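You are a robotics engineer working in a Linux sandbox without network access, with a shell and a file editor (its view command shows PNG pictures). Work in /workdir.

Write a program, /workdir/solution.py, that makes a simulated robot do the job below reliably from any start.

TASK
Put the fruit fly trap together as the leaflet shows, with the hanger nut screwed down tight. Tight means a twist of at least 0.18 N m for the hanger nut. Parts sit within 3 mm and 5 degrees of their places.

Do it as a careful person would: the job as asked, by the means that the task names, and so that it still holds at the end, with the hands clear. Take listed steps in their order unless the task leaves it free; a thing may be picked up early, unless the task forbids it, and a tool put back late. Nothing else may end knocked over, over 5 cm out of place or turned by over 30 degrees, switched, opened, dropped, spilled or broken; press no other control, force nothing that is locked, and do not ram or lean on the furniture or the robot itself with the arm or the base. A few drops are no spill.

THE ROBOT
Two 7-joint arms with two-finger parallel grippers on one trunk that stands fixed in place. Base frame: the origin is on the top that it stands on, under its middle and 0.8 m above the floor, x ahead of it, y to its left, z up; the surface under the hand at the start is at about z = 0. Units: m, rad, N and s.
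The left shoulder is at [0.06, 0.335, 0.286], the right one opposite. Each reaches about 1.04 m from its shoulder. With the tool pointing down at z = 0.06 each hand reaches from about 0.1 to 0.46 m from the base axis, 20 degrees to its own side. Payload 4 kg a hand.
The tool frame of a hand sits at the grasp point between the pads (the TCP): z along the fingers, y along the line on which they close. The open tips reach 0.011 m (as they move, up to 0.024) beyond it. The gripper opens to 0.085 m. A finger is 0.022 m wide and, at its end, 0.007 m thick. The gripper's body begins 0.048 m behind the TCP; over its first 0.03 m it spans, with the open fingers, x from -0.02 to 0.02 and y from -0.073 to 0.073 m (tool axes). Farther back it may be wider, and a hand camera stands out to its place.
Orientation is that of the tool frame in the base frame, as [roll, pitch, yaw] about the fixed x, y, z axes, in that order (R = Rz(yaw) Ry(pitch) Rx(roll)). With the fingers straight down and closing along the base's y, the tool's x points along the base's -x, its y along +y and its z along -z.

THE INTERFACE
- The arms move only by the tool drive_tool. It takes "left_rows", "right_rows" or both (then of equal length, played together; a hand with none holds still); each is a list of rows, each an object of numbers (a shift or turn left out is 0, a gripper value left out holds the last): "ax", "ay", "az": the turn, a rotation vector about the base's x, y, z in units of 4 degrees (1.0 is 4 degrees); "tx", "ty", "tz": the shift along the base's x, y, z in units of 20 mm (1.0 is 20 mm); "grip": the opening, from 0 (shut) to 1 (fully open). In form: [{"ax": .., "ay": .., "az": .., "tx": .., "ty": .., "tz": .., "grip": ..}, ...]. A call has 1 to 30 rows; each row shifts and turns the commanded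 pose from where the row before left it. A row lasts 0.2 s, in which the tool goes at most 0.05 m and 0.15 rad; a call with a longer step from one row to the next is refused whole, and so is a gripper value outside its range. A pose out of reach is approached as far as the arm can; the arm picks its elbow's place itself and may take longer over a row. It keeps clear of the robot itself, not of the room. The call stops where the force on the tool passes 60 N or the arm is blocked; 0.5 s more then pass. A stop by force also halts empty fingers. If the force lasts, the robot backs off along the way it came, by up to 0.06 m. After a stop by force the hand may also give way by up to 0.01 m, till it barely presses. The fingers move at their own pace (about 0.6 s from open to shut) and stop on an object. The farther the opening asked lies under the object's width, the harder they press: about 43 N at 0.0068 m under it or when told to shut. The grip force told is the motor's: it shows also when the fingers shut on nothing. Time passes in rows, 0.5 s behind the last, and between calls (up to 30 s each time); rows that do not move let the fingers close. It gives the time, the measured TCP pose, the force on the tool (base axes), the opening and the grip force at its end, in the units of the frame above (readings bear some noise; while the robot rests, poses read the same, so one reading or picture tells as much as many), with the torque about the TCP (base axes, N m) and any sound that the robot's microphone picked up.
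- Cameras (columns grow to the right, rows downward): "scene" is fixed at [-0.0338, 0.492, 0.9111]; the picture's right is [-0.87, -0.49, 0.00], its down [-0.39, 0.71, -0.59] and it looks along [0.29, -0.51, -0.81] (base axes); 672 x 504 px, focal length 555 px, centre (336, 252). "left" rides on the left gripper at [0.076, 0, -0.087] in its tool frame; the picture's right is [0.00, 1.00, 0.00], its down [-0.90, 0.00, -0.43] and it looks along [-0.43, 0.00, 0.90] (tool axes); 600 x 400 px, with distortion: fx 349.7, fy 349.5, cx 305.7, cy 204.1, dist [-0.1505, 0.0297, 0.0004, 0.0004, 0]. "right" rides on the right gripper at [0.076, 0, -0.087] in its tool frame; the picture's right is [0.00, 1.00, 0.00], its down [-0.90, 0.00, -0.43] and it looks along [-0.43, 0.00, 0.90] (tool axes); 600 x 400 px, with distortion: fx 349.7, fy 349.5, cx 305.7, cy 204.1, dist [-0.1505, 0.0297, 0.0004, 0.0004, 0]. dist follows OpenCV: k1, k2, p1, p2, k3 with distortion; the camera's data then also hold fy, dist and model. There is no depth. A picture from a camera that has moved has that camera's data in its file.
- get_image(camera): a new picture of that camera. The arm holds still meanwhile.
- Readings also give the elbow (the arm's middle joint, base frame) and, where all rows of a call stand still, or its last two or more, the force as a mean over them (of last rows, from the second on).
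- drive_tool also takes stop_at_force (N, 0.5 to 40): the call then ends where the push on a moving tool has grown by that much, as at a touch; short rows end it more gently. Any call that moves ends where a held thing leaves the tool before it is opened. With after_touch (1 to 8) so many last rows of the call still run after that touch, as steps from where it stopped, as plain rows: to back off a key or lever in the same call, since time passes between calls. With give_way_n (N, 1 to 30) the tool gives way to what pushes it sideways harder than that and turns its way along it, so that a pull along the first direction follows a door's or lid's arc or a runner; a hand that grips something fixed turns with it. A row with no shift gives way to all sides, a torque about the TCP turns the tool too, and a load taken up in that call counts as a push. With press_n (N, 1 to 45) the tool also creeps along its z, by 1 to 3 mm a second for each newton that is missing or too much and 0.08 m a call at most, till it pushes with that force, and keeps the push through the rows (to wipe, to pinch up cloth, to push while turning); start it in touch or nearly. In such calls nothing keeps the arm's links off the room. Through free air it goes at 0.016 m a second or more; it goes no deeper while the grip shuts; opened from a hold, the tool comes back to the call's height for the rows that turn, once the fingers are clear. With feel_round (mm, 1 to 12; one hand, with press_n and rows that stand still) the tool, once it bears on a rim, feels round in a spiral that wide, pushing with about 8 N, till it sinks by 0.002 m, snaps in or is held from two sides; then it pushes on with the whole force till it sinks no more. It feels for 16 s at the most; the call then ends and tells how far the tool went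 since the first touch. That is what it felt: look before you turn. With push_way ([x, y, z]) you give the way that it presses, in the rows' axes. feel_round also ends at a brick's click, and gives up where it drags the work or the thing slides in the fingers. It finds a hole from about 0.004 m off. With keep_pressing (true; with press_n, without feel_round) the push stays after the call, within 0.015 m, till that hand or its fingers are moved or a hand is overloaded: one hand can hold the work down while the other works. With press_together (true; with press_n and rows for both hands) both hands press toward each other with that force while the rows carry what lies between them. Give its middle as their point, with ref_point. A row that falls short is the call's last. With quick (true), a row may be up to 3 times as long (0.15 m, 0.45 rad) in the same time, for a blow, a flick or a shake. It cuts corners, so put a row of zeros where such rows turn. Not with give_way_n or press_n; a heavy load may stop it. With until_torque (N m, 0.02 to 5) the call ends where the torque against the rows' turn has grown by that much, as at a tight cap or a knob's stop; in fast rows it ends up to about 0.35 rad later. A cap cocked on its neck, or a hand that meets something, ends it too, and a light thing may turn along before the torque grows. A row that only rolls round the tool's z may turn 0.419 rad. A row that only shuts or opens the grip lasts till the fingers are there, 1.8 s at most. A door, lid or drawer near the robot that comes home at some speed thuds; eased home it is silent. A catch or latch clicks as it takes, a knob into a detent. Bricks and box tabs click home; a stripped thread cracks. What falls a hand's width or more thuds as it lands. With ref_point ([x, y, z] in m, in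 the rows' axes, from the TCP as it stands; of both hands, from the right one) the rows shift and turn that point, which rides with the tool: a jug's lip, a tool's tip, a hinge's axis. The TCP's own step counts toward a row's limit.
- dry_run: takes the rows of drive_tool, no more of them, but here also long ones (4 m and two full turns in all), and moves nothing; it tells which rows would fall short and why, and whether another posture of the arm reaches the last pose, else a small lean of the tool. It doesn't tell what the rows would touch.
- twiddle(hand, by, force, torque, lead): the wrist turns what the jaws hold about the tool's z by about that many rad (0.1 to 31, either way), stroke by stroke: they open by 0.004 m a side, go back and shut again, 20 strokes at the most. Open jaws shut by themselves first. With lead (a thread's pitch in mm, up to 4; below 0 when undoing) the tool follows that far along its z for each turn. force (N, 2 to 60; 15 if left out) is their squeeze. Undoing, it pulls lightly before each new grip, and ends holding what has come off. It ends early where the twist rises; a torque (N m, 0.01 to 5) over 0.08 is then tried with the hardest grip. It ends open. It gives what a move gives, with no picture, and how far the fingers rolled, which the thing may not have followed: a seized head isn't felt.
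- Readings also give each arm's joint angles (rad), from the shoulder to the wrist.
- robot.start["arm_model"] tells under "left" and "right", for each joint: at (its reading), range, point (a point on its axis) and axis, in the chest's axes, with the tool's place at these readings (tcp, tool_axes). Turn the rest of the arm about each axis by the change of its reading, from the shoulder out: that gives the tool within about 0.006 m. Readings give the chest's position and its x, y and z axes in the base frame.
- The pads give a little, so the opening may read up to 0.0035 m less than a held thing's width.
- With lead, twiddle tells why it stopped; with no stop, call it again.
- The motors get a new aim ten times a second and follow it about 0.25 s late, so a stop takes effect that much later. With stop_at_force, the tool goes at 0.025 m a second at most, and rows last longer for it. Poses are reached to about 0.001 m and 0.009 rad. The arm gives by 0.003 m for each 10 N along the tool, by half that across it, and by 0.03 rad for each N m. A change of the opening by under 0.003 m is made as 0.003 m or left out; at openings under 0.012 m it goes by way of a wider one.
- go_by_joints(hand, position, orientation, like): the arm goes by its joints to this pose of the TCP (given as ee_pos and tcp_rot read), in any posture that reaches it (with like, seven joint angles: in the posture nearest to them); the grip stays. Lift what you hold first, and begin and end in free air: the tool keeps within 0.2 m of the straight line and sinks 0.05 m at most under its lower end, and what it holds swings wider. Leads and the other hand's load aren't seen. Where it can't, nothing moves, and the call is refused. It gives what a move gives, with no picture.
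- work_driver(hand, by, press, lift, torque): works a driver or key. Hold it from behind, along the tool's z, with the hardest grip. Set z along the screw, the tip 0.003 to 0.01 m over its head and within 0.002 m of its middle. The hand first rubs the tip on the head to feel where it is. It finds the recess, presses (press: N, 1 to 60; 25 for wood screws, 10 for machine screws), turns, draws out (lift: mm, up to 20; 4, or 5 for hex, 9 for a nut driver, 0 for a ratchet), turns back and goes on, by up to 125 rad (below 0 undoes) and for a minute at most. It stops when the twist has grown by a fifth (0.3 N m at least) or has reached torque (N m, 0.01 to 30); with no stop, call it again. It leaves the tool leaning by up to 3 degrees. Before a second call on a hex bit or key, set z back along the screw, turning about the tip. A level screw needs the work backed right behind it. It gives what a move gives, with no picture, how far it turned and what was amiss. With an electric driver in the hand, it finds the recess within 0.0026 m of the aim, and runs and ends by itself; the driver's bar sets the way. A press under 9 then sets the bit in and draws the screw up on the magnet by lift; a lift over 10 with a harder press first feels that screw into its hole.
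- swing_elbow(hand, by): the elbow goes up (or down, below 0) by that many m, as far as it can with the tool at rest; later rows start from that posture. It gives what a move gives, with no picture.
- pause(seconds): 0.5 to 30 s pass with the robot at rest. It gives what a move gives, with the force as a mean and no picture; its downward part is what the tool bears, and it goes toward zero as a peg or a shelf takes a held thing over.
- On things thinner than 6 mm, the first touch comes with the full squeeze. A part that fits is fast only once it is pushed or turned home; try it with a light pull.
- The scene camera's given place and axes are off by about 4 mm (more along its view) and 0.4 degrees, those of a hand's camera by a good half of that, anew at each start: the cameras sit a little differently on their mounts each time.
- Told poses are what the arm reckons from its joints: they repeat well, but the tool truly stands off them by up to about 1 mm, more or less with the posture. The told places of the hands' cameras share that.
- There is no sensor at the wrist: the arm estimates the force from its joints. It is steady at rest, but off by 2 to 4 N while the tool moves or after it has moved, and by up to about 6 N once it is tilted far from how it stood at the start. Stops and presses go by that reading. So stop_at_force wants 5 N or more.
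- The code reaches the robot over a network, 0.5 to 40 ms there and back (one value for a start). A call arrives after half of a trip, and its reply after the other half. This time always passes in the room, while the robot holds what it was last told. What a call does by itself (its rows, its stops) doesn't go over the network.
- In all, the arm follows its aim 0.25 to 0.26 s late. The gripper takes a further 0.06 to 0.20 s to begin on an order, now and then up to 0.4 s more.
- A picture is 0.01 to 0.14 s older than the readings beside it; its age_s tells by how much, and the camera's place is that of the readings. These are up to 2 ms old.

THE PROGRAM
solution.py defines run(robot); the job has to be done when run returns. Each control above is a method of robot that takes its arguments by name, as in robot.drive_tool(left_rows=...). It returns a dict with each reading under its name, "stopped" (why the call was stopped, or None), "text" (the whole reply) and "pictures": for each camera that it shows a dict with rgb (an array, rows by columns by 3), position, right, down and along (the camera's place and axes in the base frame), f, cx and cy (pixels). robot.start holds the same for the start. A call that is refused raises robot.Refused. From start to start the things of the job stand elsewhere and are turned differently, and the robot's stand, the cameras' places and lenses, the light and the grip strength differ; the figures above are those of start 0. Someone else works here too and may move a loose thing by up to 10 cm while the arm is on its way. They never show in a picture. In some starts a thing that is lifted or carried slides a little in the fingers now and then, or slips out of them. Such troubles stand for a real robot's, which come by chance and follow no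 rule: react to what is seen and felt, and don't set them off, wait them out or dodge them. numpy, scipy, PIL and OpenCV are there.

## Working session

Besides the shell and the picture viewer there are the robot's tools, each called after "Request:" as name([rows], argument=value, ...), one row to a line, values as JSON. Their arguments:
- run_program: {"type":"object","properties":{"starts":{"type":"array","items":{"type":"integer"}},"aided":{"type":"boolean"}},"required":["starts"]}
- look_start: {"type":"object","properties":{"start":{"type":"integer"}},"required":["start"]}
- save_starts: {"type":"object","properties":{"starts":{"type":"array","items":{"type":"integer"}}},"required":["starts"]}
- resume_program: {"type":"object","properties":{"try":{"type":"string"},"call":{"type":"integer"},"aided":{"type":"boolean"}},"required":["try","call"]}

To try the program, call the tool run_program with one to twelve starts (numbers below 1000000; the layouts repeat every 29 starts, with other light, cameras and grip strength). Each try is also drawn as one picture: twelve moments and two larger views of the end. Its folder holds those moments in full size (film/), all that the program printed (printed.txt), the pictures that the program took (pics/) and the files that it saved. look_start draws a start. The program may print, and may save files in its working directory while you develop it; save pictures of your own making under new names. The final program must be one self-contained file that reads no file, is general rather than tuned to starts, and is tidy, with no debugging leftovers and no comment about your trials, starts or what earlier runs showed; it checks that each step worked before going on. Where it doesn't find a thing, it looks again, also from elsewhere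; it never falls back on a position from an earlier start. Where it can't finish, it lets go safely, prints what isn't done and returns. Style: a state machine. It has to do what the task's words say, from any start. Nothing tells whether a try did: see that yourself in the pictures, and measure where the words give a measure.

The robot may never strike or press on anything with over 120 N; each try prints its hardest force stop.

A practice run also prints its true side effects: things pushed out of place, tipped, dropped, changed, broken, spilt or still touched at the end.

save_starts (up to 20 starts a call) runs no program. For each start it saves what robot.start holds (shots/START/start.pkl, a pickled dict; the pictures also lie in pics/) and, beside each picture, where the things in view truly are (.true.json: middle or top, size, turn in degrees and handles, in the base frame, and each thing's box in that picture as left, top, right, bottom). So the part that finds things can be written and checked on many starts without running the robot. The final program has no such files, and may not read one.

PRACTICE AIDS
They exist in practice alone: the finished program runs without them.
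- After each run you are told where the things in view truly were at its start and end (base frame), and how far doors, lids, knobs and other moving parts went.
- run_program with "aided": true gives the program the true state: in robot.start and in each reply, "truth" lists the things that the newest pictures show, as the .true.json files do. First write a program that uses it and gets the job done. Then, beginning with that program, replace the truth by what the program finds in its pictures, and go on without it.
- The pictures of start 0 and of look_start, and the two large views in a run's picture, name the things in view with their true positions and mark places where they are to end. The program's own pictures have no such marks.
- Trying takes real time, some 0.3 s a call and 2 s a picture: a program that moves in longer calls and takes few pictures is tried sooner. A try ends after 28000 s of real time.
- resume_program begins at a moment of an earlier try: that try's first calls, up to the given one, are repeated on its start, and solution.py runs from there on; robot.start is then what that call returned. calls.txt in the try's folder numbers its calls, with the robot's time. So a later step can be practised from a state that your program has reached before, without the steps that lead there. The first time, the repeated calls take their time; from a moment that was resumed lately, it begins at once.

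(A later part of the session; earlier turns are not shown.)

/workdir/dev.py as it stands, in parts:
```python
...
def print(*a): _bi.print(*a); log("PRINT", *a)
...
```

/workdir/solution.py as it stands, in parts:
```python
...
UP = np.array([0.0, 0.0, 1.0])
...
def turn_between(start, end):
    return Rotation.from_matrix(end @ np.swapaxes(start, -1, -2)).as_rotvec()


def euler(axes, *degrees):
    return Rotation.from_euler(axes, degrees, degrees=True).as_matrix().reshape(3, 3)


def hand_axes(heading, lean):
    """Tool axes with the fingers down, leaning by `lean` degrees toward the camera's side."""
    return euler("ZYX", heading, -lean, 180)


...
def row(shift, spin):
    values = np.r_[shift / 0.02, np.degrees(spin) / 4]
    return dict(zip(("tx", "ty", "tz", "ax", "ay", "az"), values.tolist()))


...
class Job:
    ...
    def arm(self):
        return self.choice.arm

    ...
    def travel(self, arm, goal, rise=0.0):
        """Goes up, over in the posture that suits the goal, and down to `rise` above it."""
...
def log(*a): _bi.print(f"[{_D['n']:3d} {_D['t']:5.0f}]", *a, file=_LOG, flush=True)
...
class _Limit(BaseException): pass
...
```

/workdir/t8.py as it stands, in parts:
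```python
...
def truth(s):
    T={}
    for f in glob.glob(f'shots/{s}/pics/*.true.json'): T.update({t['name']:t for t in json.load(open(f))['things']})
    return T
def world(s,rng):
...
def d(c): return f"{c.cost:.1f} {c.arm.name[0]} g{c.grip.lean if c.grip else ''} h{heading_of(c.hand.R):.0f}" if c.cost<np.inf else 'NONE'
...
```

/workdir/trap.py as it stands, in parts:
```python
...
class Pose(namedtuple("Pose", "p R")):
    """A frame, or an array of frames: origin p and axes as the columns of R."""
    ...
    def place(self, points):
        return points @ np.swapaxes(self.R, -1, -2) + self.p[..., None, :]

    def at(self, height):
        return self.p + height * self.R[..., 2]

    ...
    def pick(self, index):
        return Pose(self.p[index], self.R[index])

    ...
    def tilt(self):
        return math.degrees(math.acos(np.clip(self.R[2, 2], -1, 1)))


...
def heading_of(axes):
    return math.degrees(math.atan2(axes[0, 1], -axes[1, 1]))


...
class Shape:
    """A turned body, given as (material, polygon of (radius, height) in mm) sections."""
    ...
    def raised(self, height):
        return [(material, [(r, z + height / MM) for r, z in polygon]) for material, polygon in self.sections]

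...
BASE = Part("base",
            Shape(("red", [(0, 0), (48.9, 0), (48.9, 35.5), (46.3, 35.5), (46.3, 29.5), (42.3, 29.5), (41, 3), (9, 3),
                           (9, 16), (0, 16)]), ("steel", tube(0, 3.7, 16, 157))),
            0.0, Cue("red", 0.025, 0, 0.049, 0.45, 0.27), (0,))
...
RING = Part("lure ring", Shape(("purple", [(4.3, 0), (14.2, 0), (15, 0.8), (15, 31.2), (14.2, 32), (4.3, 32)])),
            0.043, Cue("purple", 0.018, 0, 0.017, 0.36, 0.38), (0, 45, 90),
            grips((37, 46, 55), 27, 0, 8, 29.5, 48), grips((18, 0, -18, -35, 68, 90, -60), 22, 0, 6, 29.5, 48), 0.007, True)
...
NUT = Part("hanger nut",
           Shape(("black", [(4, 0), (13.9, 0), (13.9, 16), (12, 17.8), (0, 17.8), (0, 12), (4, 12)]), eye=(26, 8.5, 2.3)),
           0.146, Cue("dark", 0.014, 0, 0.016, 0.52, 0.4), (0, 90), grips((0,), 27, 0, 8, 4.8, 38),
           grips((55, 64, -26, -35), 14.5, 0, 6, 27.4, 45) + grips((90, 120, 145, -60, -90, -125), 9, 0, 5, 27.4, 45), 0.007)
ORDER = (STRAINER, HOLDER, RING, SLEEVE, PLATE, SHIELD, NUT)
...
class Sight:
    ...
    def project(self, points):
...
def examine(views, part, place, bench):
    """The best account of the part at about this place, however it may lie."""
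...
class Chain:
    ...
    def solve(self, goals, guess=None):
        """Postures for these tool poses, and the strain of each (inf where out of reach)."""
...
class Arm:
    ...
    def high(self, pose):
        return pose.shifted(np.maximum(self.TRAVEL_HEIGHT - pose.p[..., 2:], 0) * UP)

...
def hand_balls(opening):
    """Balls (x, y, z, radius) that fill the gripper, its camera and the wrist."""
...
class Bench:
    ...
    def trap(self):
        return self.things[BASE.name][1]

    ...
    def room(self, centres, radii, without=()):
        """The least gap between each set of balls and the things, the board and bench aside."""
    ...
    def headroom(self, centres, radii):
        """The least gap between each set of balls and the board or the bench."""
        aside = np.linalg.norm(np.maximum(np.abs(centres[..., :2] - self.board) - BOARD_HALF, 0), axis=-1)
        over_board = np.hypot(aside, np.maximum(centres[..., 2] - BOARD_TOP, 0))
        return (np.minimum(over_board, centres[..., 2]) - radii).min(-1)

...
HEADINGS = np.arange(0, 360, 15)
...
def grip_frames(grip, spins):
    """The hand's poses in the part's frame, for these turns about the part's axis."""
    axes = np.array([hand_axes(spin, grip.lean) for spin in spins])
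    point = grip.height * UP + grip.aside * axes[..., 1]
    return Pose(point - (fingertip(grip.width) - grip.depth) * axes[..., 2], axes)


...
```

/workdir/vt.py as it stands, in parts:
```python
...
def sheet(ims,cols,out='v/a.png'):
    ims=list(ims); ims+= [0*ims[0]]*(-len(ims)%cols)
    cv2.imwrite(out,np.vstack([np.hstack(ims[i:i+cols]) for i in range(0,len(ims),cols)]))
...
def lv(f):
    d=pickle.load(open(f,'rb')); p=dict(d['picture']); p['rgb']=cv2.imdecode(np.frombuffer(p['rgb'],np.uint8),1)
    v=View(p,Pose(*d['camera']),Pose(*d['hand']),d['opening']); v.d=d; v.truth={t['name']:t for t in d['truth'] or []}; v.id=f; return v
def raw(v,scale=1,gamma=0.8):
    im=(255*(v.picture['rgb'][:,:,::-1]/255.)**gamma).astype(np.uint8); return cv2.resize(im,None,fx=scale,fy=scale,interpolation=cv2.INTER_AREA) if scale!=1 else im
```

```bash
cd /workdir && echo ---8; awk '/STATE approach hanger nut/{f=1} f' runs/027_start8/log.txt | cut -c1-190 | head -130
```

```text
---8
[367   606] STATE approach hanger nut left 37 cost 0.3 cpu 75 real 938 board [285.7, 57.4]
[368   612]    go_by l   [338.5, 319.8, 264.6] h-154 F [2.1, -2.1, 1.5] Tz -0.32 op 0.0444 
[371   615]    drive l  grip [338.1, 319.1, 144.4] h-154 F [0.6, -2.1, -0.2] Tz -0.22 op 0.0847 
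[375   617]   search [85, 86] hanger nut sup 0.48 [345.9, 317.2, 28.8] t90 ERR [-0.1, 0.2, -0.2] tilt 90/90
[377   627]    go_by l   [294.5, 239.2, 265.3] h-120 F [2.5, -1.7, 0.2] Tz -0.11 op 0.0847 
[380   632]    go_by l   [423.8, 274.2, 265.2] h-30 F [0.4, -3.0, 0.1] Tz -0.24 op 0.0847 
[382   632]   search [87, 88] hanger nut sup 0.64 [346.5, 317.0, 28.4] t90 ERR [0.5, -0.0, -0.6] tilt 90/90
[383   644]    go_by l   [346.6, 316.8, 264.6] h-155 F [1.3, -1.5, -1.0] Tz -0.37 op 0.0847 
[385   646] STATE grasp hanger nut left -60 cost 9.6 cpu 83 real 986 board 
[386   647]    drive l  grip [346.4, 317.0, 144.9] h-155 F [-0.3, -2.5, 1.3] Tz -0.32 op 0.0448 
[388   652]    drive l {'stop_at_force': 6}  [346.3, 316.9, 70.6] h-155 F [-0.1, -1.7, 0.7] Tz -0.32 op 0.0448 stopped in row 17 (left hand): the force on the tool changed by as much as was 
[388   652] PRINT hanger nut, grasp: the fingers met something on the way down
[388   652] STATE recover hanger nut left -60 cost 9.6 cpu 83 real 991 board 
[390   653]    drive l  grip [346.3, 316.8, 70.6] h-155 F [0.0, -1.9, 0.6] Tz -0.33 op 0.0448 
[391   656] STATE approach hanger nut left -60 cost 9.6 cpu 83 real 996 board [285.7, 57.4]
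[392   659]    go_by l   [254.0, 293.1, 323.0] h-78 F [1.6, -1.2, -2.5] Tz -0.18 op 0.0448 
[393   662]    go_by l   [99.3, 740.8, 379.8] h-0 F [3.3, -1.4, -1.0] Tz -0.15 op 0.0448 
[395   669]    go_by r   [214.9, -215.5, 422.8] h9 F [2.9, 1.2, -0.9] Tz -0.33 op 0.0485 
[396   673]    go_by r   [329.1, 309.2, 264.0] h25 F [4.3, -0.3, 0.3] Tz -0.03 op 0.0485 
[399   676]    drive r  grip [329.1, 309.0, 144.4] h25 F [3.1, -1.3, -0.5] Tz -0.07 op 0.0851 
[403   678]   search [89, 90] hanger nut sup 0.65 [345.7, 317.2, 28.8] t91 ERR [-0.3, 0.2, -0.2] tilt 91/90
[403   678] STATE grasp hanger nut right 120 cost 8.5 cpu 89 real 1022 board 
[404   684]    drive r  grip [329.5, 358.5, 164.7] h25 F [2.5, 0.0, -0.1] Tz -0.17 op 0.0451 
[406   690]    drive r {'stop_at_force': 6}  [328.5, 308.9, 45.1] h25 F [3.2, 1.0, 0.7] Tz -0.1 op 0.0451 
[407   690]   fit grasp [91] hanger nut sup 0.43 [329.5, 309.0, 29.0] d [0.4, -0.3, -0.0] t90.6 ERR [0.1, -0.1, -0.2] tilt 91/90 
[408   691]    drive r  grip [328.5, 309.1, 45.5] h25 F [2.8, 1.1, 0.9] Tz -0.11 op 0.0274 
[409   692] STATE set_down hanger nut right 120 cost 8.5 cpu 89 real 1037 board 
[410   692]   fit measure_held [92] hanger nut sup 0.42 [330.1, 308.7, 60.1] d [1.1, -0.6, 0.6] t90.5 ERR [0.7, -1.4, 0.9] tilt 91/90 
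[410   692]   fit measure_held [92] hanger nut sup 0.37 [327.4, 314.7, 63.1] d [0.3, -0.3, 3.6] t91.0 ERR [-2.0, 4.6, 3.8] tilt 91/90 
[412   698]    go_by r   [241.3, 203.2, 265.6] h15 F [4.9, -1.0, 0.8] Tz -0.01 op 0.0274 
[415   701]   fit measure_held [93] hanger nut sup 0.47 [242.7, 202.5, 128.7] d [-0.1, 0.4, 0.4] t89.9 ERR [0.5, -0.9, 1.8] tilt 90/89 
[415   701]   fit measure_held [93] hanger nut sup 0.47 [242.7, 202.5, 128.7] d [-0.1, 0.4, 0.4] t89.9 ERR [0.5, -0.9, 1.8] tilt 90/89 
[417   706]    drive r {'stop_at_force': 6}  [241.3, 203.0, 52.7] h15 F [4.6, 0.0, -0.1] Tz -0.19 op 0.0274 
[418   708]    drive r {'stop_at_force': 6}  [241.7, 203.3, 45.5] h15 F [3.8, -0.1, 0.3] Tz -0.18 op 0.0274 stopped in row 7 (right hand): the force on the tool changed by as much as was ask
[419   709]    drive r  grip [241.8, 203.3, 45.4] h15 F [4.0, 0.2, -0.4] Tz -0.18 op 0.0448 
[420   711] STATE approach hanger nut right 120 cost 8.3 cpu 91 real 1070 board [285.7, 57.4]
[422   717]    go_by r   [170.7, -268.3, 372.9] h4 F [3.0, 0.7, 0.9] Tz -0.24 op 0.0448 
[423   723]    go_by r   [100.0, -740.3, 380.1] h0 F [1.0, -0.8, 0.2] Tz -0.11 op 0.0448 
[425   727]    go_by l   [182.1, 473.8, 322.3] h7 F [0.7, -0.9, -1.2] Tz -0.23 op 0.0448 
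[426   731]    go_by l   [264.0, 208.4, 264.8] h15 F [2.8, -1.0, -0.5] Tz -0.28 op 0.0448 
[429   735]    drive l  grip [264.5, 209.0, 145.1] h15 F [0.4, -1.4, 0.1] Tz -0.18 op 0.0847 
[433   737]   search [94, 95] hanger nut sup 0.58 [260.1, 209.2, 28.7] t90 ERR [0.1, 0.2, -0.3] tilt 90/90
[433   737] STATE grasp hanger nut left 64 cost 4.3 cpu 93 real 1096 board 
[434   740]    drive l  grip [300.1, 172.9, 165.2] h15 F [0.4, -2.7, 0.0] Tz -0.37 op 0.0448 
[436   746]    drive l {'stop_at_force': 6}  [263.6, 210.1, 44.6] h15 F [1.2, -2.6, 0.9] Tz -0.31 op 0.0448 
[437   746]   fit grasp [96] hanger nut sup 0.57 [239.9, 203.4, 28.4] d [-2.4, -1.0, -0.4] t89.9 ERR [-2.3, -0.8, -0.6] tilt 90/90 
[439   748]    drive l  grip [261.9, 209.1, 44.7] h15 F [2.5, -1.1, -0.2] Tz -0.27 op 0.0274 
[440   750] STATE set_down hanger nut left 64 cost 4.3 cpu 93 real 1110 board 
[441   750]   fit measure_held [97] hanger nut sup 0.63 [238.5, 203.0, 57.6] d [-1.3, -0.2, -1.0] t89.9 ERR [-2.7, -1.3, -1.4] tilt 90/90 
[441   750]   fit measure_held [97] hanger nut sup 0.62 [238.5, 203.0, 57.6] d [-1.8, -0.4, -0.3] t89.9 ERR [-2.7, -1.3, -1.3] tilt 90/90 
[443   758]    go_by l   [240.0, 55.7, 264.8] h21 F [1.6, 0.9, 0.3] Tz 0.0 op 0.0274 
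[444   758] REFUSED go_by_joints it found no way there; nothing moved
[448   764]   fit measure_held [98] hanger nut sup 0.66 [235.4, -93.3, 115.0] d [-0.5, -0.2, 0.5] t1.3 ERR [0.7, -0.1, -2.6] tilt 1/1 
[448   764]   fit measure_held [98] hanger nut sup 0.66 [235.4, -93.3, 115.0] d [-0.5, -0.2, 0.5] t1.3 ERR [0.7, -0.1, -2.6] tilt 1/1 
[450   770]    drive l {'stop_at_force': 6}  [219.8, -97.3, 46.7] h15 F [2.8, -2.0, 1.1] Tz 0.23 op 0.0274 
[451   772]    drive l {'stop_at_force': 6}  [219.7, -97.8, 35.7] h15 F [1.8, -1.4, 5.7] Tz 0.16 op 0.0274 
[452   773]    drive l  grip [219.6, -97.8, 34.7] h15 F [2.7, -2.1, 3.0] Tz 0.2 op 0.0448 
[453   774] STATE approach hanger nut left 64 cost 1.1 cpu 95 real 1155 board [285.7, 57.4]
[455   780]    go_by l   [235.5, -92.2, 265.2] h28 F [0.7, -1.5, -1.3] Tz -0.1 op 0.0448 
[458   783]    drive l  grip [235.4, -92.5, 158.5] h28 F [0.7, 0.1, 0.4] Tz -0.13 op 0.0847 
[462   786]   search [99, 100] hanger nut sup 0.63 [235.4, -92.9, 33.2] t0 ERR [0.4, 1.1, -0.8] tilt 0/0
[462   786] STATE grasp hanger nut left 0 cost 0.1 cpu 98 real 1168 board 
[463   789]    drive l  grip [271.1, -57.2, 178.5] h28 F [0.0, -3.1, -1.0] Tz -0.01 op 0.0381 
[465   795]    drive l {'stop_at_force': 6}  [235.4, -92.8, 58.5] h29 F [0.1, -2.2, 1.6] Tz -0.08 op 0.0381 
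[466   795]   fit grasp [101] hanger nut sup 0.69 [235.3, -93.6, 14.2] d [-0.1, -0.7, -0.6] t0.0 ERR [0.3, 0.4, -1.4] tilt 0/0 
[467   796]    drive l  grip [235.4, -92.8, 58.5] h29 F [0.0, -1.8, 1.4] Tz -0.09 op 0.0048 
[468   797] STATE align hanger nut left 0 cost 0.1 cpu 98 real 1180 board 
[473   804]   fit measure_held [103] hanger nut sup 0.82 [259.7, 202.8, 220.6] d [-1.6, -0.8, -1.2] t1.8 ERR [-0.8, -1.0, -2.0] tilt 2/0 
[473   804]   fit measure_held [103] hanger nut sup 0.81 [259.7, 202.8, 220.4] d [-0.8, -0.4, -1.9] t0.6 ERR [-1.1, -1.2, -2.2] tilt 1/0 
[473   804]   fit find_trap [102, 103] base sup 0.58 [281.4, 56.6, 14.7] d [-0.4, 1.0, -0.3] t0.0 ERR [-0.6, 0.6, 0.2] tilt 0/0 
[473   804]   fit find_trap [102, 103] base sup 0.58 [281.4, 56.6, 14.7] d [-0.4, 1.0, -0.3] t0.0 ERR [-0.6, 0.6, 0.2] tilt 0/0 
[473   804] STATE thread hanger nut left 0 cost 0.0 cpu 99 real 1194 board 
[474   806]    go_by l   [281.6, 56.5, 264.6] h30 F [2.4, 0.5, -1.3] Tz -0.13 op 0.0048 
[477   808]   fit measure_held [104] hanger nut sup 0.70 [281.7, 56.7, 180.6] d [0.5, -0.1, 0.7] t0.1 ERR [-0.3, -0.3, -1.0] tilt 0/1 
[477   808]   fit measure_held [104] hanger nut sup 0.70 [281.7, 56.7, 180.6] d [0.5, -0.1, 0.7] t0.1 ERR [-0.3, -0.3, -1.0] tilt 0/1 
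[479   811]    drive l {'stop_at_force': 6}  [288.3, 60.7, 215.2] h30 F [2.0, -1.8, 1.8] Tz -0.04 op 0.0048 stopped in row 7 (left hand): the force on the tool changed by as much as was aske
[482   815]    drive l {'stop_at_force': 6}  [282.4, 57.1, 211.6] h30 F [0.9, -0.7, 0.9] Tz -0.1 op 0.0048 stopped in row 8 (left hand): the force on the tool changed by as much as was asked
[482   815] STATE tighten hanger nut left 0 cost 0.0 cpu 99 real 1222 board 
[483   821]    drive l {'press_n': 12, 'until_torque': 0.34}  [283.1, 56.4, 210.4] h-141 F [1.9, 0.6, 12.7] Tz -0.04 op 0.0048 
[484   822]    drive l  grip [282.9, 56.7, 210.4] h-141 F [1.1, -1.7, 0.1] Tz -0.09 op 0.0381 
[487   831]    drive l  grip [283.5, 57.1, 210.5] h39 F [0.1, -0.7, 1.1] Tz -0.03 op 0.0048 
[488   836]    drive l {'press_n': 12, 'until_torque': 0.34}  [283.2, 56.1, 209.6] h-141 F [-0.9, -1.1, 10.8] Tz -0.04 op 0.0048 
[489   838]    drive l  grip [283.1, 56.1, 209.7] h-141 F [1.8, -2.1, 0.0] Tz -0.08 op 0.0381 
[492   846]    drive l  grip [283.7, 57.1, 209.9] h39 F [1.5, -1.7, 1.7] Tz -0.07 op 0.0048 
[493   851]    drive l {'press_n': 12, 'until_torque': 0.34}  [283.5, 56.0, 208.9] h-141 F [-0.1, -0.7, 10.6] Tz 0.02 op 0.0048 
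[494   853]    drive l  grip [283.6, 56.1, 209.0] h-141 F [0.7, -1.6, -0.2] Tz 0.01 op 0.0381 
[497   861]    drive l  grip [283.6, 56.4, 208.9] h39 F [0.3, -1.2, 0.7] Tz -0.04 op 0.0048 
[498   866]    drive l {'press_n': 25, 'until_torque': 0.34}  [284.6, 56.0, 207.8] h-141 F [-2.5, 3.2, 23.8] Tz -0.2 op 0.0048 
[499   868]    drive l  grip [284.7, 56.4, 207.9] h-141 F [0.5, -1.0, 0.0] Tz -0.16 op 0.0381 
[502   876]    drive l  grip [283.7, 56.6, 208.5] h39 F [0.6, -1.2, 2.4] Tz -0.03 op 0.0048 
[503   881]    drive l {'press_n': 25, 'until_torque': 0.34}  [285.1, 56.4, 207.3] h-141 F [-0.5, 3.1, 25.4] Tz -0.12 op 0.0048 
[504   883]    drive l  grip [285.1, 56.6, 207.3] h-141 F [0.1, -0.8, -1.2] Tz -0.13 op 0.0381 
[507   891]    drive l  grip [283.8, 56.9, 207.9] h39 F [1.7, -1.7, 1.2] Tz -0.15 op 0.0048 
[508   897]    drive l {'press_n': 25, 'until_torque': 0.34}  [284.7, 55.7, 206.7] h-141 F [-0.1, 3.6, 24.1] Tz -0.11 op 0.0048 
[509   899]    drive l  grip [284.4, 56.2, 206.8] h-141 F [0.7, -1.4, -0.2] Tz -0.11 op 0.0381 
[512   907]    drive l  grip [283.9, 56.8, 207.0] h39 F [1.0, -1.7, 0.7] Tz -0.2 op 0.0048 
[513   914]    drive l {'press_n': 25, 'until_torque': 0.34}  [284.5, 55.4, 206.2] h-141 F [-1.7, 2.0, 25.8] Tz -0.11 op 0.0048 
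[514   916]    drive l  grip [284.2, 55.7, 206.4] h-141 F [0.6, -1.1, -0.4] Tz -0.16 op 0.0381 
[517   924]    drive l  grip [283.7, 56.7, 206.3] h39 F [2.0, -3.5, 0.9] Tz -0.13 op 0.0048 
[518   930]    drive l {'press_n': 25, 'until_torque': 0.34}  [284.1, 55.5, 205.5] h-141 F [-2.2, 2.6, 25.4] Tz -0.1 op 0.0048 
[519   932]    drive l  grip [283.9, 56.8, 205.3] h-141 F [-0.3, -1.6, 0.6] Tz -0.15 op 0.0381 
[522   940]    drive l  grip [283.6, 57.1, 206.4] h39 F [0.5, -2.2, 2.7] Tz -0.09 op 0.0048 
[523   945]    drive l {'press_n': 25, 'until_torque': 0.34}  [284.0, 56.1, 204.4] h-141 F [-0.5, 3.3, 24.9] Tz -0.13 op 0.0048 
[524   947]    drive l  grip [283.6, 56.6, 204.5] h-141 F [1.9, -1.3, 0.2] Tz -0.14 op 0.0381 
[527   955]    drive l  grip [283.8, 56.8, 206.1] h39 F [0.7, -2.7, 1.9] Tz -0.09 op 0.0048 
[528   960]    drive l {'press_n': 25, 'until_torque': 0.34}  [283.6, 55.5, 204.1] h-141 F [-1.8, 0.7, 25.1] Tz -0.15 op 0.0048 
[529   962]    drive l  grip [282.6, 56.5, 204.0] h-141 F [1.5, -1.5, -0.6] Tz -0.16 op 0.0381 
[532   970]    drive l  grip [283.8, 57.3, 204.8] h39 F [0.4, -1.0, 3.1] Tz -0.17 op 0.0048 
[533   976]    drive l {'press_n': 25, 'until_torque': 0.34}  [282.9, 55.6, 203.4] h-140 F [-2.5, 2.8, 25.0] Tz -0.04 op 0.0048 
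[534   978]    drive l  grip [282.4, 56.2, 203.4] h-140 F [0.7, -2.3, -1.7] Tz -0.04 op 0.0381 
[537   986]    drive l  grip [283.5, 57.0, 205.2] h39 F [1.7, -0.1, 5.0] Tz -0.23 op 0.0048 
[538   994]    drive l {'press_n': 25, 'until_torque': 0.34}  [283.7, 55.5, 202.9] h-141 F [-2.4, 1.7, 24.9] Tz -0.18 op 0.0048 
[539   996]    drive l  grip [283.6, 55.9, 203.0] h-141 F [2.2, -0.2, -0.9] Tz -0.22 op 0.0381 
[542  1004]    drive l  grip [284.0, 57.1, 203.8] h39 F [1.5, -2.5, 2.5] Tz -0.02 op 0.0048 
[543  1006]    drive l {'press_n': 25, 'until_torque': 0.34}  [284.4, 56.9, 203.0] h0 F [0.8, -0.8, 1.8] Tz -0.15 op 0.0048 stopped in row 5 (left hand): the torque grew by the amount asked;
[544  1007]    drive l {'press_n': 32}  [286.1, 56.2, 203.0] h-2 F [-1.9, 5.0, 28.3] Tz 0.04 op 0.0052 
[545  1008]    drive l {'press_n': 32}  [286.6, 56.0, 203.0] h-5 F [-1.4, 5.9, 30.3] Tz 0.28 op 0.0052 
[546  1008]    drive l {'press_n': 32}  [287.0, 55.5, 202.9] h-8 F [-1.0, 6.0, 34.0] Tz 0.27 op 0.0052 
[547  1009]    drive l {'press_n': 32}  [287.3, 55.2, 202.9] h-10 F [-0.1, 5.1, 34.5] Tz 0.38 op 0.0056 
[548  1011]    drive l  grip [287.8, 55.3, 203.0] h-10 F [-0.3, -1.1, 0.4] Tz -0.11 op 0.0381 
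[548  1011] STATE inspect hanger nut left 0 cost 0.0 cpu 100 real 1859 board 
[551  1016]    go_by l   [260.6, -79.5, 265.2] h4 F [3.6, -0.4, 1.2] Tz -0.09 op 0.0381 
[555  1020]   fit find_trap [105, 106] base sup 0.51 [286.1, 56.0, 15.1] d [-0.2, -0.6, 0.1] t0.0 ERR [0.1, 1.0, -0.4] tilt 0/0 
[555  1020]   fit find_trap [105, 106] base sup 0.51 [286.1, 56.0, 15.1] d [-0.2, -0.6, 0.1] t0.0 ERR [0.1, 1.0, -0.4] tilt 0/0 
[555  1020]   fit find_trap [105, 106] base sup 0.59 [286.2, 55.9, 15.2] d [-0.1, -0.7, 0.2] t0.0 ERR [0.2, 0.9, -0.3] tilt 0/0 
[555  1020]   fit find_trap [105, 106] base sup 0.59 [286.2, 55.9, 15.2] d [-0.1, -0.7, 0.2] t0.0 ERR [0.2, 0.9, -0.3] tilt 0/0 
[555  1020]   fit on_the_rod [105, 106] hanger nut sup 0.60 [286.3, 55.0, 162.2] d [0.1, -0.9, 1.2] t0.4 ERR [0.4, 0.1, 0.6] tilt 0/0 
[555  1020]   fit on_the_rod [105, 106] hanger nut sup 0.45 [286.0, 54.4, 161.4] d [-0.2, -1.5, 0.4] t2.0 ERR [0.4, -0.1, -0.2] tilt 2/0 
[555  1020]   fit on_the_rod [105, 106] hanger nut sup 0.47 [286.3, 54.2, 162.0] d [0.1, -1.7, 1.0] t3.2 ERR [0.4, 0.3, 0.3] tilt 3/0 
[555  1020]   fit on_the_rod [105, 106] hanger nut sup 0.47 [286.3, 54.3, 162.0] d [0.1, -1.6, 1.0] t3.0 ERR [0.3, 0.3, 0.3] tilt 3/0 
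```

```bash
cd /workdir && export OMP_NUM_THREADS=1 && cat > t14.py <<'E'
from vt import *
v=lv('runs/027_start2/v088.pkl')
for k,t in v.truth.items():
    if 'bag' in k or 'nut' in k or 'leaf' in k: print(t)
print(v.camera.p, v.d['board'])
ims=[]
for r,i in (('027_start2',88),('027_start2',79),('027_start2',84),('027_start18',86)):
    v=lv(f'runs/{r}/v{i:03d}.pkl'); im=raw(v,1,0.6).copy(); c=np.array([0.129 if '2' ==r[-1] else 0.079,0.636])
    a=np.linspace(0,6.283,200)
    for rad,z,col in ((.150,0,(0,255,0)),(.16,0,(0,255,255)),(.16,.193,(0,0,255)),(.15,.193,(255,0,255))):
        w=np.c_[c[0]+rad*np.cos(a),c[1]+rad*np.sin(a),z+0*a]; ok=((w-v.camera.p)@v.camera.R)[:,2]>.55*np.linalg.norm(w-v.camera.p,axis=1)
        for p in v.project(w[ok]): cv2.circle(im,(int(p[0]),int(p[1])),1,col,-1)
    ims.append(im)
sheet(ims,2)
E
python3 t14.py
```

```text
{'name': 'hanger nut', 'centre': [0.192, 0.471, 0.014], 'size': [0.028, 0.028, 0.037], 'yaw': 97.0, 'tilt': 90, 'foot_top_z': [-0.006, 0.034]}
{'name': 'grow bag rim', 'centre': [0.129, 0.636, 0.193], 'corners': [[0.292, 0.676, 0.235], [0.109, 0.797, 0.149], [-0.044, 0.657, 0.237], [0.149, 0.468, 0.234]], 'top_z': 0.246}
{'name': 'dry leaf', 'centre': [0.296, 0.483, 0.001], 'size': [0.01, 0.004, 0.002], 'yaw': -10.0, 'tilt': 0, 'foot_top_z': [0.0, 0.002]}
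{'name': 'trap leaflet', 'centre': [0.483, 0.274, 0.167], 'size': [0.42, 0.193, 0.265], 'yaw': -91.0, 'tilt': 0, 'foot_top_z': [0.034, 0.299]}
{'name': 'open grow bag', 'centre': [0.129, 0.636, 0.077], 'size': [0.334, 0.335, 0.153], 'yaw': -90.0, 'tilt': 0, 'foot_top_z': [0.0, 0.153]}
{'name': 'trap leaflet stand', 'centre': [0.478, 0.275, 0.017], 'size': [0.22, 0.17, 0.034], 'yaw': -90.0, 'tilt': 0, 'foot_top_z': [0.0, 0.034]}
[0.21957744 0.43466433 0.37217973] [0.28453705 0.05496736]
```

View /workdir/v/a.png

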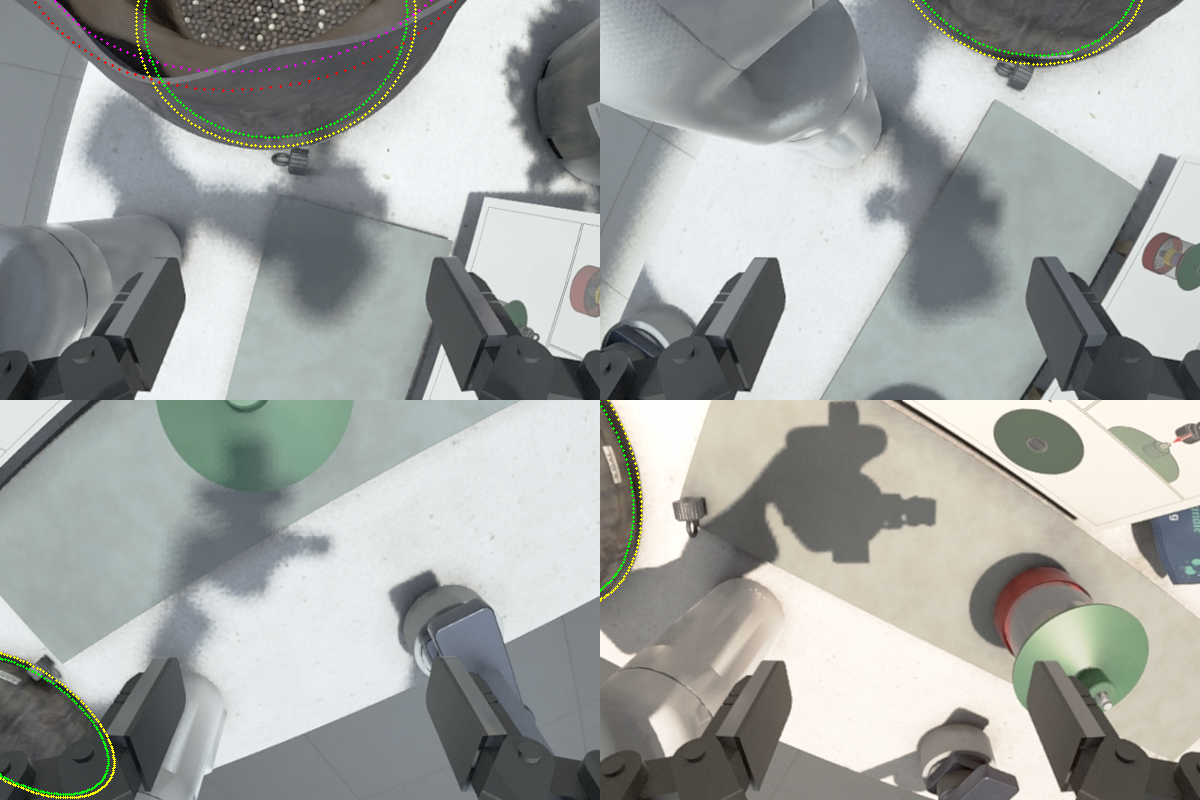

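```bash
cd /workdir && export OMP_NUM_THREADS=1 && cat > t15.py <<'E'
"""why a real pose has no grasp"""
from t8 import *
def real(run,i):
    v=lv(f'runs/{run}/v{i:03d}.pkl'); s=int(run.split('start')[1])%29
    arms,b,P=world(s,np.random.default_rng(0)); b.board=v.d['board']
    BY={p.name:p for p in (BASE,)+ORDER}
    b.things={k:(BY[k].shape,Pose(*p)) for k,p in v.d['things'].items()}
    b.things['base']=(Shape(*BASE.shape.sections,*[x for n in v.d['done'] for x in BY[n].shape.raised(BY[n].seat)]),b.trap())
    return arms,b,P,v
if __name__=='__main__':
  for run,i,part,j in (('027_start18',87,NUT,86),('027_start2',89,NUT,88),('027_start14',37,RING,36)):
    arms,b,P,v=real(run,i); w=lv(f'runs/{run}/v{j:03d}.pkl'); t=w.truth[part.name]
    pose=examine([w],part,np.array(t['centre']),b).pose; b.things[part.name]=(part.shape,pose)
    print(run,pose.at(.018).round(3),pose.R[:,2].round(2),'eye normal',pose.R[:,1].round(2)); pickle.dump(tuple(pose),open(f'pose_{run}.pkl','wb'))
    for grip in part.grips+part.handling:
        spins=HEADINGS+math.degrees(math.atan2(pose.R[2,1],pose.R[2,0]))*(pose.tilt()>2); hands=pose@grip_frames(grip,spins); hands=hands.pick(np.abs(hands.R[:,2,1])<.3)
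        balls=np.vstack([hand_balls(o) for o in (grip.width,grip.opening)]); c=hands.place(balls[:,:3]); room=b.room(c,balls[:,3],(part.name,)); head=b.headroom(c,balls[:,3])
        ok=(head>0)&(room>-.01)
        for k in np.flatnonzero(ok)[:6]:
            h=hands.pick([k]); print('  lean',grip.lean,'h%.0f'%heading_of(h.R[0]),'z',h.R[0,:,2].round(2),'room %.0f head %.0f'%(room[k]*1e3,head[k]*1e3),[(a.chain.solve(h)[1].round(1)[0],a.chain.solve(a.high(h))[1].round(1)[0]) for a in arms])
E
python3 t15.py
```

```text
027_start18 [0.151 0.411 0.029] [-0.88 -0.47 -0.  ] eye normal [ 0.47 -0.87 -0.12]
  lean 120 h-152 z [-0.55 -0.04 -0.84] room 16 head 0 [(np.float64(0.7), np.float64(1.3)), (np.float64(inf), np.float64(inf))]
  lean 120 h-152 z [-0.44 -0.24 -0.87] room -1 head 5 [(np.float64(1.0), np.float64(inf)), (np.float64(inf), np.float64(inf))]
  lean -90 h28 z [ 0.  0. -1.] room 2 head 9 [(np.float64(inf), np.float64(0.3)), (np.float64(inf), np.float64(inf))]
  lean -90 h28 z [-0.12  0.23 -0.97] room 21 head 4 [(np.float64(inf), np.float64(0.4)), (np.float64(0.0), np.float64(inf))]
027_start2 [0.193 0.471 0.014] [-0.99 -0.12  0.  ] eye normal [-0.09  0.78  0.62]
027_start14 [ 0.092 -0.279  0.018] [-0.  0.  1.] eye normal [-0.  1. -0.]
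  lean 46 h-180 z [-0.72 -0.   -0.69] room -7 head 15 [(np.float64(0.5), np.float64(0.4)), (np.float64(1.2), np.float64(1.8))]
  lean 46 h-165 z [-0.69 -0.19 -0.69] room -6 head 15 [(np.float64(0.1), np.float64(0.1)), (np.float64(1.0), np.float64(1.6))]
  lean 46 h-150 z [-0.62 -0.36 -0.69] room -4 head 15 [(np.float64(0.1), np.float64(0.0)), (np.float64(0.9), np.float64(1.5))]
  lean 46 h-135 z [-0.51 -0.51 -0.69] room -4 head 15 [(np.float64(0.9), np.float64(0.0)), (np.float64(0.8), np.float64(1.4))]
  lean 46 h-120 z [-0.36 -0.62 -0.69] room -2 head 15 [(np.float64(1.4), np.float64(0.2)), (np.float64(1.0), np.float64(1.9))]
  lean 46 h-105 z [-0.19 -0.69 -0.69] room -4 head 15 [(np.float64(0.4), np.float64(1.1)), (np.float64(1.0), np.float64(1.9))]
  lean 55 h-180 z [-0.82 -0.   -0.57] room -6 head 15 [(np.float64(1.0), np.float64(0.5)), (np.float64(0.6), np.float64(0.9))]
  lean 55 h-165 z [-0.79 -0.21 -0.57] room -4 head 15 [(np.float64(0.3), np.float64(0.1)), (np.float64(0.6), np.float64(0.9))]
  lean 55 h-150 z [-0.71 -0.41 -0.57] room -4 head 15 [(np.float64(0.2), np.float64(0.0)), (np.float64(0.5), np.float64(0.9))]
  lean 55 h-135 z [-0.58 -0.58 -0.57] room -4 head 15 [(np.float64(1.4), np.float64(0.0)), (np.float64(0.5), np.float64(0.9))]
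  lean 55 h-120 z [-0.41 -0.71 -0.57] room -1 head 15 [(np.float64(1.5), np.float64(0.4)), (np.float64(0.6), np.float64(1.1))]
  lean 55 h-105 z [-0.21 -0.79 -0.57] room -4 head 15 [(np.float64(0.1), np.float64(1.3)), (np.float64(0.6), np.float64(1.1))]
  lean -18 h30 z [-0.27 -0.15 -0.95] room -6 head 14 [(np.float64(0.0), np.float64(0.0)), (np.float64(inf), np.float64(0.4))]
  lean -18 h45 z [-0.22 -0.22 -0.95] room -4 head 14 [(np.float64(0.1), np.float64(0.1)), (np.float64(inf), np.float64(0.4))]
  lean -18 h60 z [-0.15 -0.27 -0.95] room -1 head 14 [(np.float64(0.3), np.float64(0.1)), (np.float64(inf), np.float64(0.4))]
  lean -18 h75 z [-0.08 -0.3  -0.95] room -4 head 14 [(np.float64(0.5), np.float64(0.3)), (np.float64(inf), np.float64(0.4))]
  lean -18 h90 z [ 0.   -0.31 -0.95] room -6 head 14 [(np.float64(0.5), np.float64(0.7)), (np.float64(inf), np.float64(0.4))]
  lean -35 h15 z [-0.55 -0.15 -0.82] room -6 head 12 [(np.float64(0.0), np.float64(0.1)), (np.float64(inf), np.float64(0.3))]
  lean -35 h30 z [-0.5  -0.29 -0.82] room -4 head 12 [(np.float64(0.1), np.float64(0.0)), (np.float64(inf), np.float64(0.3))]
  lean -35 h45 z [-0.41 -0.41 -0.82] room -4 head 12 [(np.float64(0.5), np.float64(0.0)), (np.float64(inf), np.float64(0.3))]
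  lean -35 h60 z [-0.29 -0.5  -0.82] room -1 head 12 [(np.float64(1.4), np.float64(0.1)), (np.float64(inf), np.float64(0.3))]
  lean -35 h75 z [-0.15 -0.55 -0.82] room -4 head 12 [(np.float64(1.4), np.float64(0.3)), (np.float64(inf), np.float64(0.3))]
  lean -35 h90 z [ 0.   -0.57 -0.82] room -4 head 12 [(np.float64(1.0), np.float64(0.6)), (np.float64(inf), np.float64(0.3))]
  lean 68 h165 z [-0.9   0.24 -0.37] room -10 head 11 [(np.float64(inf), np.float64(inf)), (np.float64(0.9), np.float64(0.8))]
  lean 68 h-180 z [-0.93 -0.   -0.37] room -6 head 11 [(np.float64(2.2), np.float64(0.9)), (np.float64(0.8), np.float64(0.8))]
  lean 68 h-165 z [-0.9  -0.24 -0.37] room -4 head 11 [(np.float64(1.1), np.float64(0.1)), (np.float64(0.8), np.float64(0.8))]
  lean 68 h-150 z [-0.8  -0.46 -0.37] room -4 head 11 [(np.float64(0.9), np.float64(0.1)), (np.float64(0.8), np.float64(0.9))]
  lean 68 h-135 z [-0.66 -0.66 -0.37] room -2 head 11 [(np.float64(2.6), np.float64(0.1)), (np.float64(0.8), np.float64(0.9))]
  lean 68 h-120 z [-0.46 -0.8  -0.37] room 1 head 11 [(np.float64(2.5), np.float64(0.5)), (np.float64(0.8), np.float64(1.0))]
```

```bash
cd /workdir && cat build.sh && cat > x_dry.py <<'E'
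def _setup(job):
    L, R = job.arms; rb = job.robot._r
    def dry(arm, *goals, n=1):
        rows, cur = [], arm.aim
        for g in goals:
            rows += [row((g.p - cur.p) / n, turn_between(cur.R, g.R) / n)] * n; cur = g
        r = rb.dry_run(**{arm.name + '_rows': rows})
        return r
    job.travel(R, R.parking)
    L.grip(0.048)
    start = Pose(np.array([0.28, -0.2, 0.265]), hand_axes(0, 0))
    job.travel(L, start)
    r = dry(L, Pose(np.array([0.1, -0.3, 0.05]), hand_axes(0, 0)), n=10); log(list(r)); log(r['text'])
    post = np.array([0.06, -0.335, 0])
    def probe(arm, post, bearing, heading, lean, z):
        u = euler('z', bearing)[:, 0]; ax = hand_axes(heading, lean)
        a = Pose(post + 0.2 * u + z * UP, ax); b = Pose(post + 0.055 * u + z * UP, ax)
        rows = [row(a.p - arm.aim.p, turn_between(arm.aim.R, a.R))] + [row((b.p - a.p) / 29, np.zeros(3))] * 29
        t = rb.dry_run(**{arm.name + '_rows': rows})['text']
        log('PROBE', arm.name, bearing, heading, lean, z, t[:420].replace('\n', ' | '))
    for heading, lean in ((45, 0), (-135, 0), (135, 0), (45, -35), (-135, 37), (-135, 55)):
        for z in (0.03, 0.13):
            probe(L, post, 45, heading, lean, z)
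    job.travel(L, L.parking)
    R.grip(0.048)
    job.travel(R, Pose(np.array([0.25, -0.2, 0.265]), hand_axes(-150, 55)))
    for heading, lean in ((-135, 37), (-135, 55), (-135, 68), (45, -35)):
        for z in (0.03, 0.13):
            probe(R, post, 45, heading, lean, z)
    raise _Limit()
E
sh build.sh x_dry.py && tail -3 solution.py
```

```text
cat src/*.py > trap.py
cat trap.py dev.py $1 > solution.py
        for z in (0.03, 0.13):
            probe(R, post, 45, heading, lean, z)
    raise _Limit()
```

Request:
run_program(starts=[7], aided=true)

```text
start 7: the program ran to its end; ended at 39 s after 34 calls; force stops 0; side effects: none; picture: runs/028_start7/film.png
truly, at the start (base frame, m): strainer disc middle [0.285, -0.195, 0.027], turned -90.0 degrees; lure holder middle [0.181, -0.306, 0.021], turned -95.0 degrees; lure ring middle [0.243, -0.288, 0.031], turned -90.0 degrees; trap sleeve middle [0.295, 0.193, 0.049], turned -4.0 degrees; entry plate middle [0.285, -0.075, 0.031], turned -90.0 degrees; rain shield middle [0.295, 0.318, 0.033], turned -90.0 degrees; trap leaflet middle [0.483, 0.274, 0.167], turned -91.0 degrees; sack top middle [0.704, -0.195, 0.332]; pouch top middle [0.519, -0.057, 0.127]; worm castings sack middle [0.643, -0.171, 0.106], turned -125.0 degrees; mycorrhizae pouch middle [0.459, -0.022, 0.054], turned -121.0 degrees; trap leaflet stand middle [0.478, 0.275, 0.017], turned -90.0 degrees; trap base middle [0.285, 0.055, 0.094], turned -90.0 degrees; potting scoop middle [0.335, -0.42, 0.021], turned -28.0 degrees; trap work board middle [0.285, 0.055, 0.008], turned -90.0 degrees; measuring jug middle [0.5, -0.61, 0.073], turned -130.0 degrees
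truly, at the end (base frame, m): strainer disc middle [0.285, -0.195, 0.027], turned -90.0 degrees; lure holder middle [0.181, -0.306, 0.021], turned -95.0 degrees; lure ring middle [0.243, -0.288, 0.031], turned -90.0 degrees; trap sleeve middle [0.295, 0.193, 0.049], turned -4.0 degrees; entry plate middle [0.285, -0.075, 0.031], turned -90.0 degrees; rain shield middle [0.295, 0.318, 0.033], turned -90.0 degrees; grow bag rim middle [0.129, 0.636, 0.193]; open grow bag middle [0.129, 0.636, 0.077], turned -90.0 degrees; pouch top middle [0.519, -0.057, 0.127]; potting scoop middle [0.335, -0.42, 0.021], turned -28.0 degrees; trap base middle [0.285, 0.055, 0.094], turned -90.0 degrees; mycorrhizae pouch middle [0.459, -0.022, 0.054], turned -121.0 degrees; trap work board middle [0.285, 0.055, 0.008], turned -90.0 degrees; worm castings sack middle [0.643, -0.171, 0.106], turned -125.0 degrees; plant label middle [0.27, -0.565, 0.001], turned -75.0 degrees
DEV LIMIT
```

```bash
cd /workdir && cut -c1-520 runs/028_start7/log.txt
```

```text
[  0     0] clock 04:17:41
[  1     2]    go_by r   [286.5, -504.0, 323.6] h90 F [2.2, -1.2, 0.2] Tz -0.06 op 0.0851 
[  2     5]    go_by r   [99.4, -740.3, 379.9] h-0 F [1.4, -1.4, -0.5] Tz -0.05 op 0.0851 
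[  4     7]    drive l  grip [438.1, 139.8, 296.8] h180 F [0.1, 0.0, 0.0] Tz 0.01 op 0.0483 
[  5    18]    go_by l   [280.0, -200.0, 264.7] h-0 F [-0.1, 0.4, -1.1] Tz 0.18 op 0.0483 
[  6    19] ['stopped', 'text', 'left hand would fall short', 'truth', 'pictures']
[  6    19] left hand would fall short: row 8, 9, 10 (row 8: the arm would meet the robot's body; short by 0.027 m and 0.0 rad; no clear posture reaches the last pose from here)
[  6    19] PROBE left 45 45 0 0.03 left hand would fall short: row 20, 21, 22, 23, 24, 25, 26, 27, 28, 29, 30 (row 20: the arm would meet the other arm; short by 0.007 m and 0.0 rad; no clear posture reaches the last pose from here)
[  6    19] PROBE left 45 45 0 0.13 left hand would fall short: row 19, 20, 21, 22, 23, 24, 25, 26, 27, 28, 29, 30 (row 19: the arm would meet the other arm; short by 0.006 m and 0.0 rad; no clear posture reaches the last pose from here)
[  6    19] PROBE left 45 -135 0 0.03 left hand would fall short: row 11, 12, 13, 14, 15, 16, 17, 18, 19, 20, 21, 22, 23, 24, 25, 26, 27, 28, 29, 30 (row 11: the arm would meet the robot's body; short by 0.006 m and 0.0 rad; no clear posture reaches the last pose from here)
[  6    19] PROBE left 45 -135 0 0.13 left hand would fall short: row 10, 11, 12, 13, 14, 15, 16, 17, 18, 19, 20, 21, 22, 23, 24, 25, 26, 27, 28, 29, 30 (row 10: the arm would meet the other arm; short by 0.004 m and 0.0 rad; no clear posture reaches the last pose from here)
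[  6    19] PROBE left 45 135 0 0.03 left hand would fall short: row 5, 6, 7, 8, 9, 10, 11, 12, 13, 14, 15, 16, 17, 18, 19, 20, 21, 22, 23, 24, 25, 26, 27, 28, 29, 30 (row 5: the arm would meet the robot's body; short by 0.005 m and 0.0 rad; no clear posture reaches the last pose from here)
[  6    19] PROBE left 45 135 0 0.13 left hand would fall short: row 2, 3, 4, 5, 6, 7, 8, 9, 10, 11, 12, 13, 14, 15, 16, 17, 18, 19, 20, 21, 22, 23, 24, 25, 26, 27, 28, 29, 30 (row 2: the arm would meet the robot's body; short by 0.005 m and 0.017 rad; no clear posture reaches the last pose from here)
[  6    19] PROBE left 45 45 -35 0.03 left hand would fall short: row 29, 30 (row 29: the arm would meet the robot's body; short by 0.004 m and 0.0 rad; no clear posture reaches the last pose from here)
[  6    19] PROBE left 45 45 -35 0.13 left hand would fall short: row 27, 28, 29, 30 (row 27: the arm would meet the robot's body; short by 0.004 m and 0.0 rad; no clear posture reaches the last pose from here)
[  6    19] PROBE left 45 -135 37 0.03 left hand would fall short: row 27, 28, 29, 30 (row 27: the arm would meet the robot's body; short by 0.007 m and 0.0 rad; no clear posture reaches the last pose from here)
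[  6    19] PROBE left 45 -135 37 0.13 left hand would fall short: row 26, 27, 28, 29, 30 (row 26: the arm would meet the other arm; short by 0.007 m and 0.0 rad; no clear posture reaches the last pose from here)
[  6    19] PROBE left 45 -135 55 0.03 left hand would fall short: row 29, 30 (row 29: the arm would meet the robot's body; short by 0.007 m and 0.0 rad; no clear posture reaches the last pose from here)
[  6    19] PROBE left 45 -135 55 0.13 left hand would fall short: row 27, 28, 29, 30 (row 27: the arm would meet the robot's body; short by 0.006 m and 0.0 rad; no clear posture reaches the last pose from here)
[  7    23]    go_by l   [189.8, 270.2, 372.6] h-0 F [-0.3, -0.9, -0.7] Tz 0.17 op 0.0483 
[  8    29]    go_by l   [99.7, 740.0, 379.9] h-0 F [-0.2, -0.7, -1.6] Tz -0.04 op 0.0483 
[ 10    31]    drive r  grip [99.9, -740.1, 379.7] h-0 F [1.4, -1.1, -0.9] Tz -0.04 op 0.0479 
[ 11    34]    go_by r   [217.1, -195.0, 322.5] h106 F [0.9, 0.2, 0.1] Tz 0.1 op 0.0483 
[ 12    38]    go_by r   [249.9, -199.8, 264.8] h-150 F [-0.3, -0.3, 0.7] Tz 0.22 op 0.0483 
[ 13    39] PROBE right 45 -135 37 0.03 right hand would fall short: row 27, 28, 29, 30 (row 27: the arm would meet the robot's body; short by 0.007 m and 0.0 rad; no clear posture reaches the last pose from here)
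[ 13    39] PROBE right 45 -135 37 0.13 right hand would fall short: row 26, 27, 28, 29, 30 (row 26: the arm would meet the robot's body; short by 0.006 m and 0.0 rad; no clear posture reaches the last pose from here)
[ 13    39] PROBE right 45 -135 55 0.03 right hand would fall short: row 28, 29, 30 (row 28: the arm would meet the robot's body; short by 0.003 m and 0.0 rad; no clear posture reaches the last pose from here)
[ 13    39] PROBE right 45 -135 55 0.13 right hand would fall short: row 27, 28, 29, 30 (row 27: the arm would meet the robot's body; short by 0.006 m and 0.0 rad; no clear posture reaches the last pose from here)
[ 13    39] PROBE right 45 -135 68 0.03 right hand would fall short: row 27, 28, 29, 30 (row 27: the arm would meet the robot's body; short by 0.006 m and 0.0 rad; no clear posture reaches the last pose from here)
[ 13    39] PROBE right 45 -135 68 0.13 right hand would fall short: row 27, 28, 29, 30 (row 27: the arm would meet the robot's body; short by 0.006 m and 0.0 rad; no clear posture reaches the last pose from here)
[ 13    39] PROBE right 45 45 -35 0.03 right hand would fall short: row 29, 30 (row 29: joint 4 at its end (1 is at the shoulder); short by 0.004 m and 0.0 rad; no clear posture reaches the last pose from here)
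[ 13    39] PROBE right 45 45 -35 0.13 right hand would fall short: row 27, 28, 29, 30 (row 27: the arm would meet the robot's body; short by 0.004 m and 0.0 rad; no clear posture reaches the last pose from here)
[ 13    39] LIMIT
```

```bash
cd /workdir && cat > x_dry.py <<'E'
def _setup(job):
    import re
    L, R = job.arms; rb = job.robot._r; rng = np.random.default_rng(1); out = []
    def probe(arm, post, bearing, heading, lean, z):
        u = euler('z', bearing)[:, 0]; ax = hand_axes(heading, lean)
        a = Pose(post + 0.26 * u + z * UP, ax); b = Pose(post + 0.04 * u + z * UP, ax)
        rows = [row(a.p - arm.aim.p, turn_between(arm.aim.R, a.R))] + [row((b.p - a.p) / 29, np.zeros(3))] * 29
        try: t = rb.dry_run(**{arm.name + '_rows': rows})['text']
        except rb.Refused as e: t = str(e)
        out.append(dict(arm=arm.name, post=post, bearing=bearing, heading=heading, lean=lean, z=z, text=t, opening=arm.opening))
    job.travel(R, R.parking)
    for opening in (0.048, 0.085):
        L.grip(opening)
        job.travel(L, Pose(np.array([0.28, -0.2, 0.265]), hand_axes(-60, 0)))
        for i in range(110):
            probe(L, np.array([0.06, -0.335, 0]), rng.uniform(-20, 80), rng.uniform(-200, 90), rng.uniform(-40, 65), rng.choice([0.03, 0.03, 0.13, 0.265]))
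        for i in range(50):
            probe(L, np.zeros(3), rng.uniform(-70, 40), rng.uniform(-200, 90), rng.uniform(-40, 65), rng.choice([0.03, 0.03, 0.13, 0.265]))
    _pk.dump(out, open('probes.pkl', 'wb'))
    raise _Limit()
E
sh build.sh x_dry.py
```

```text
(no output)
```

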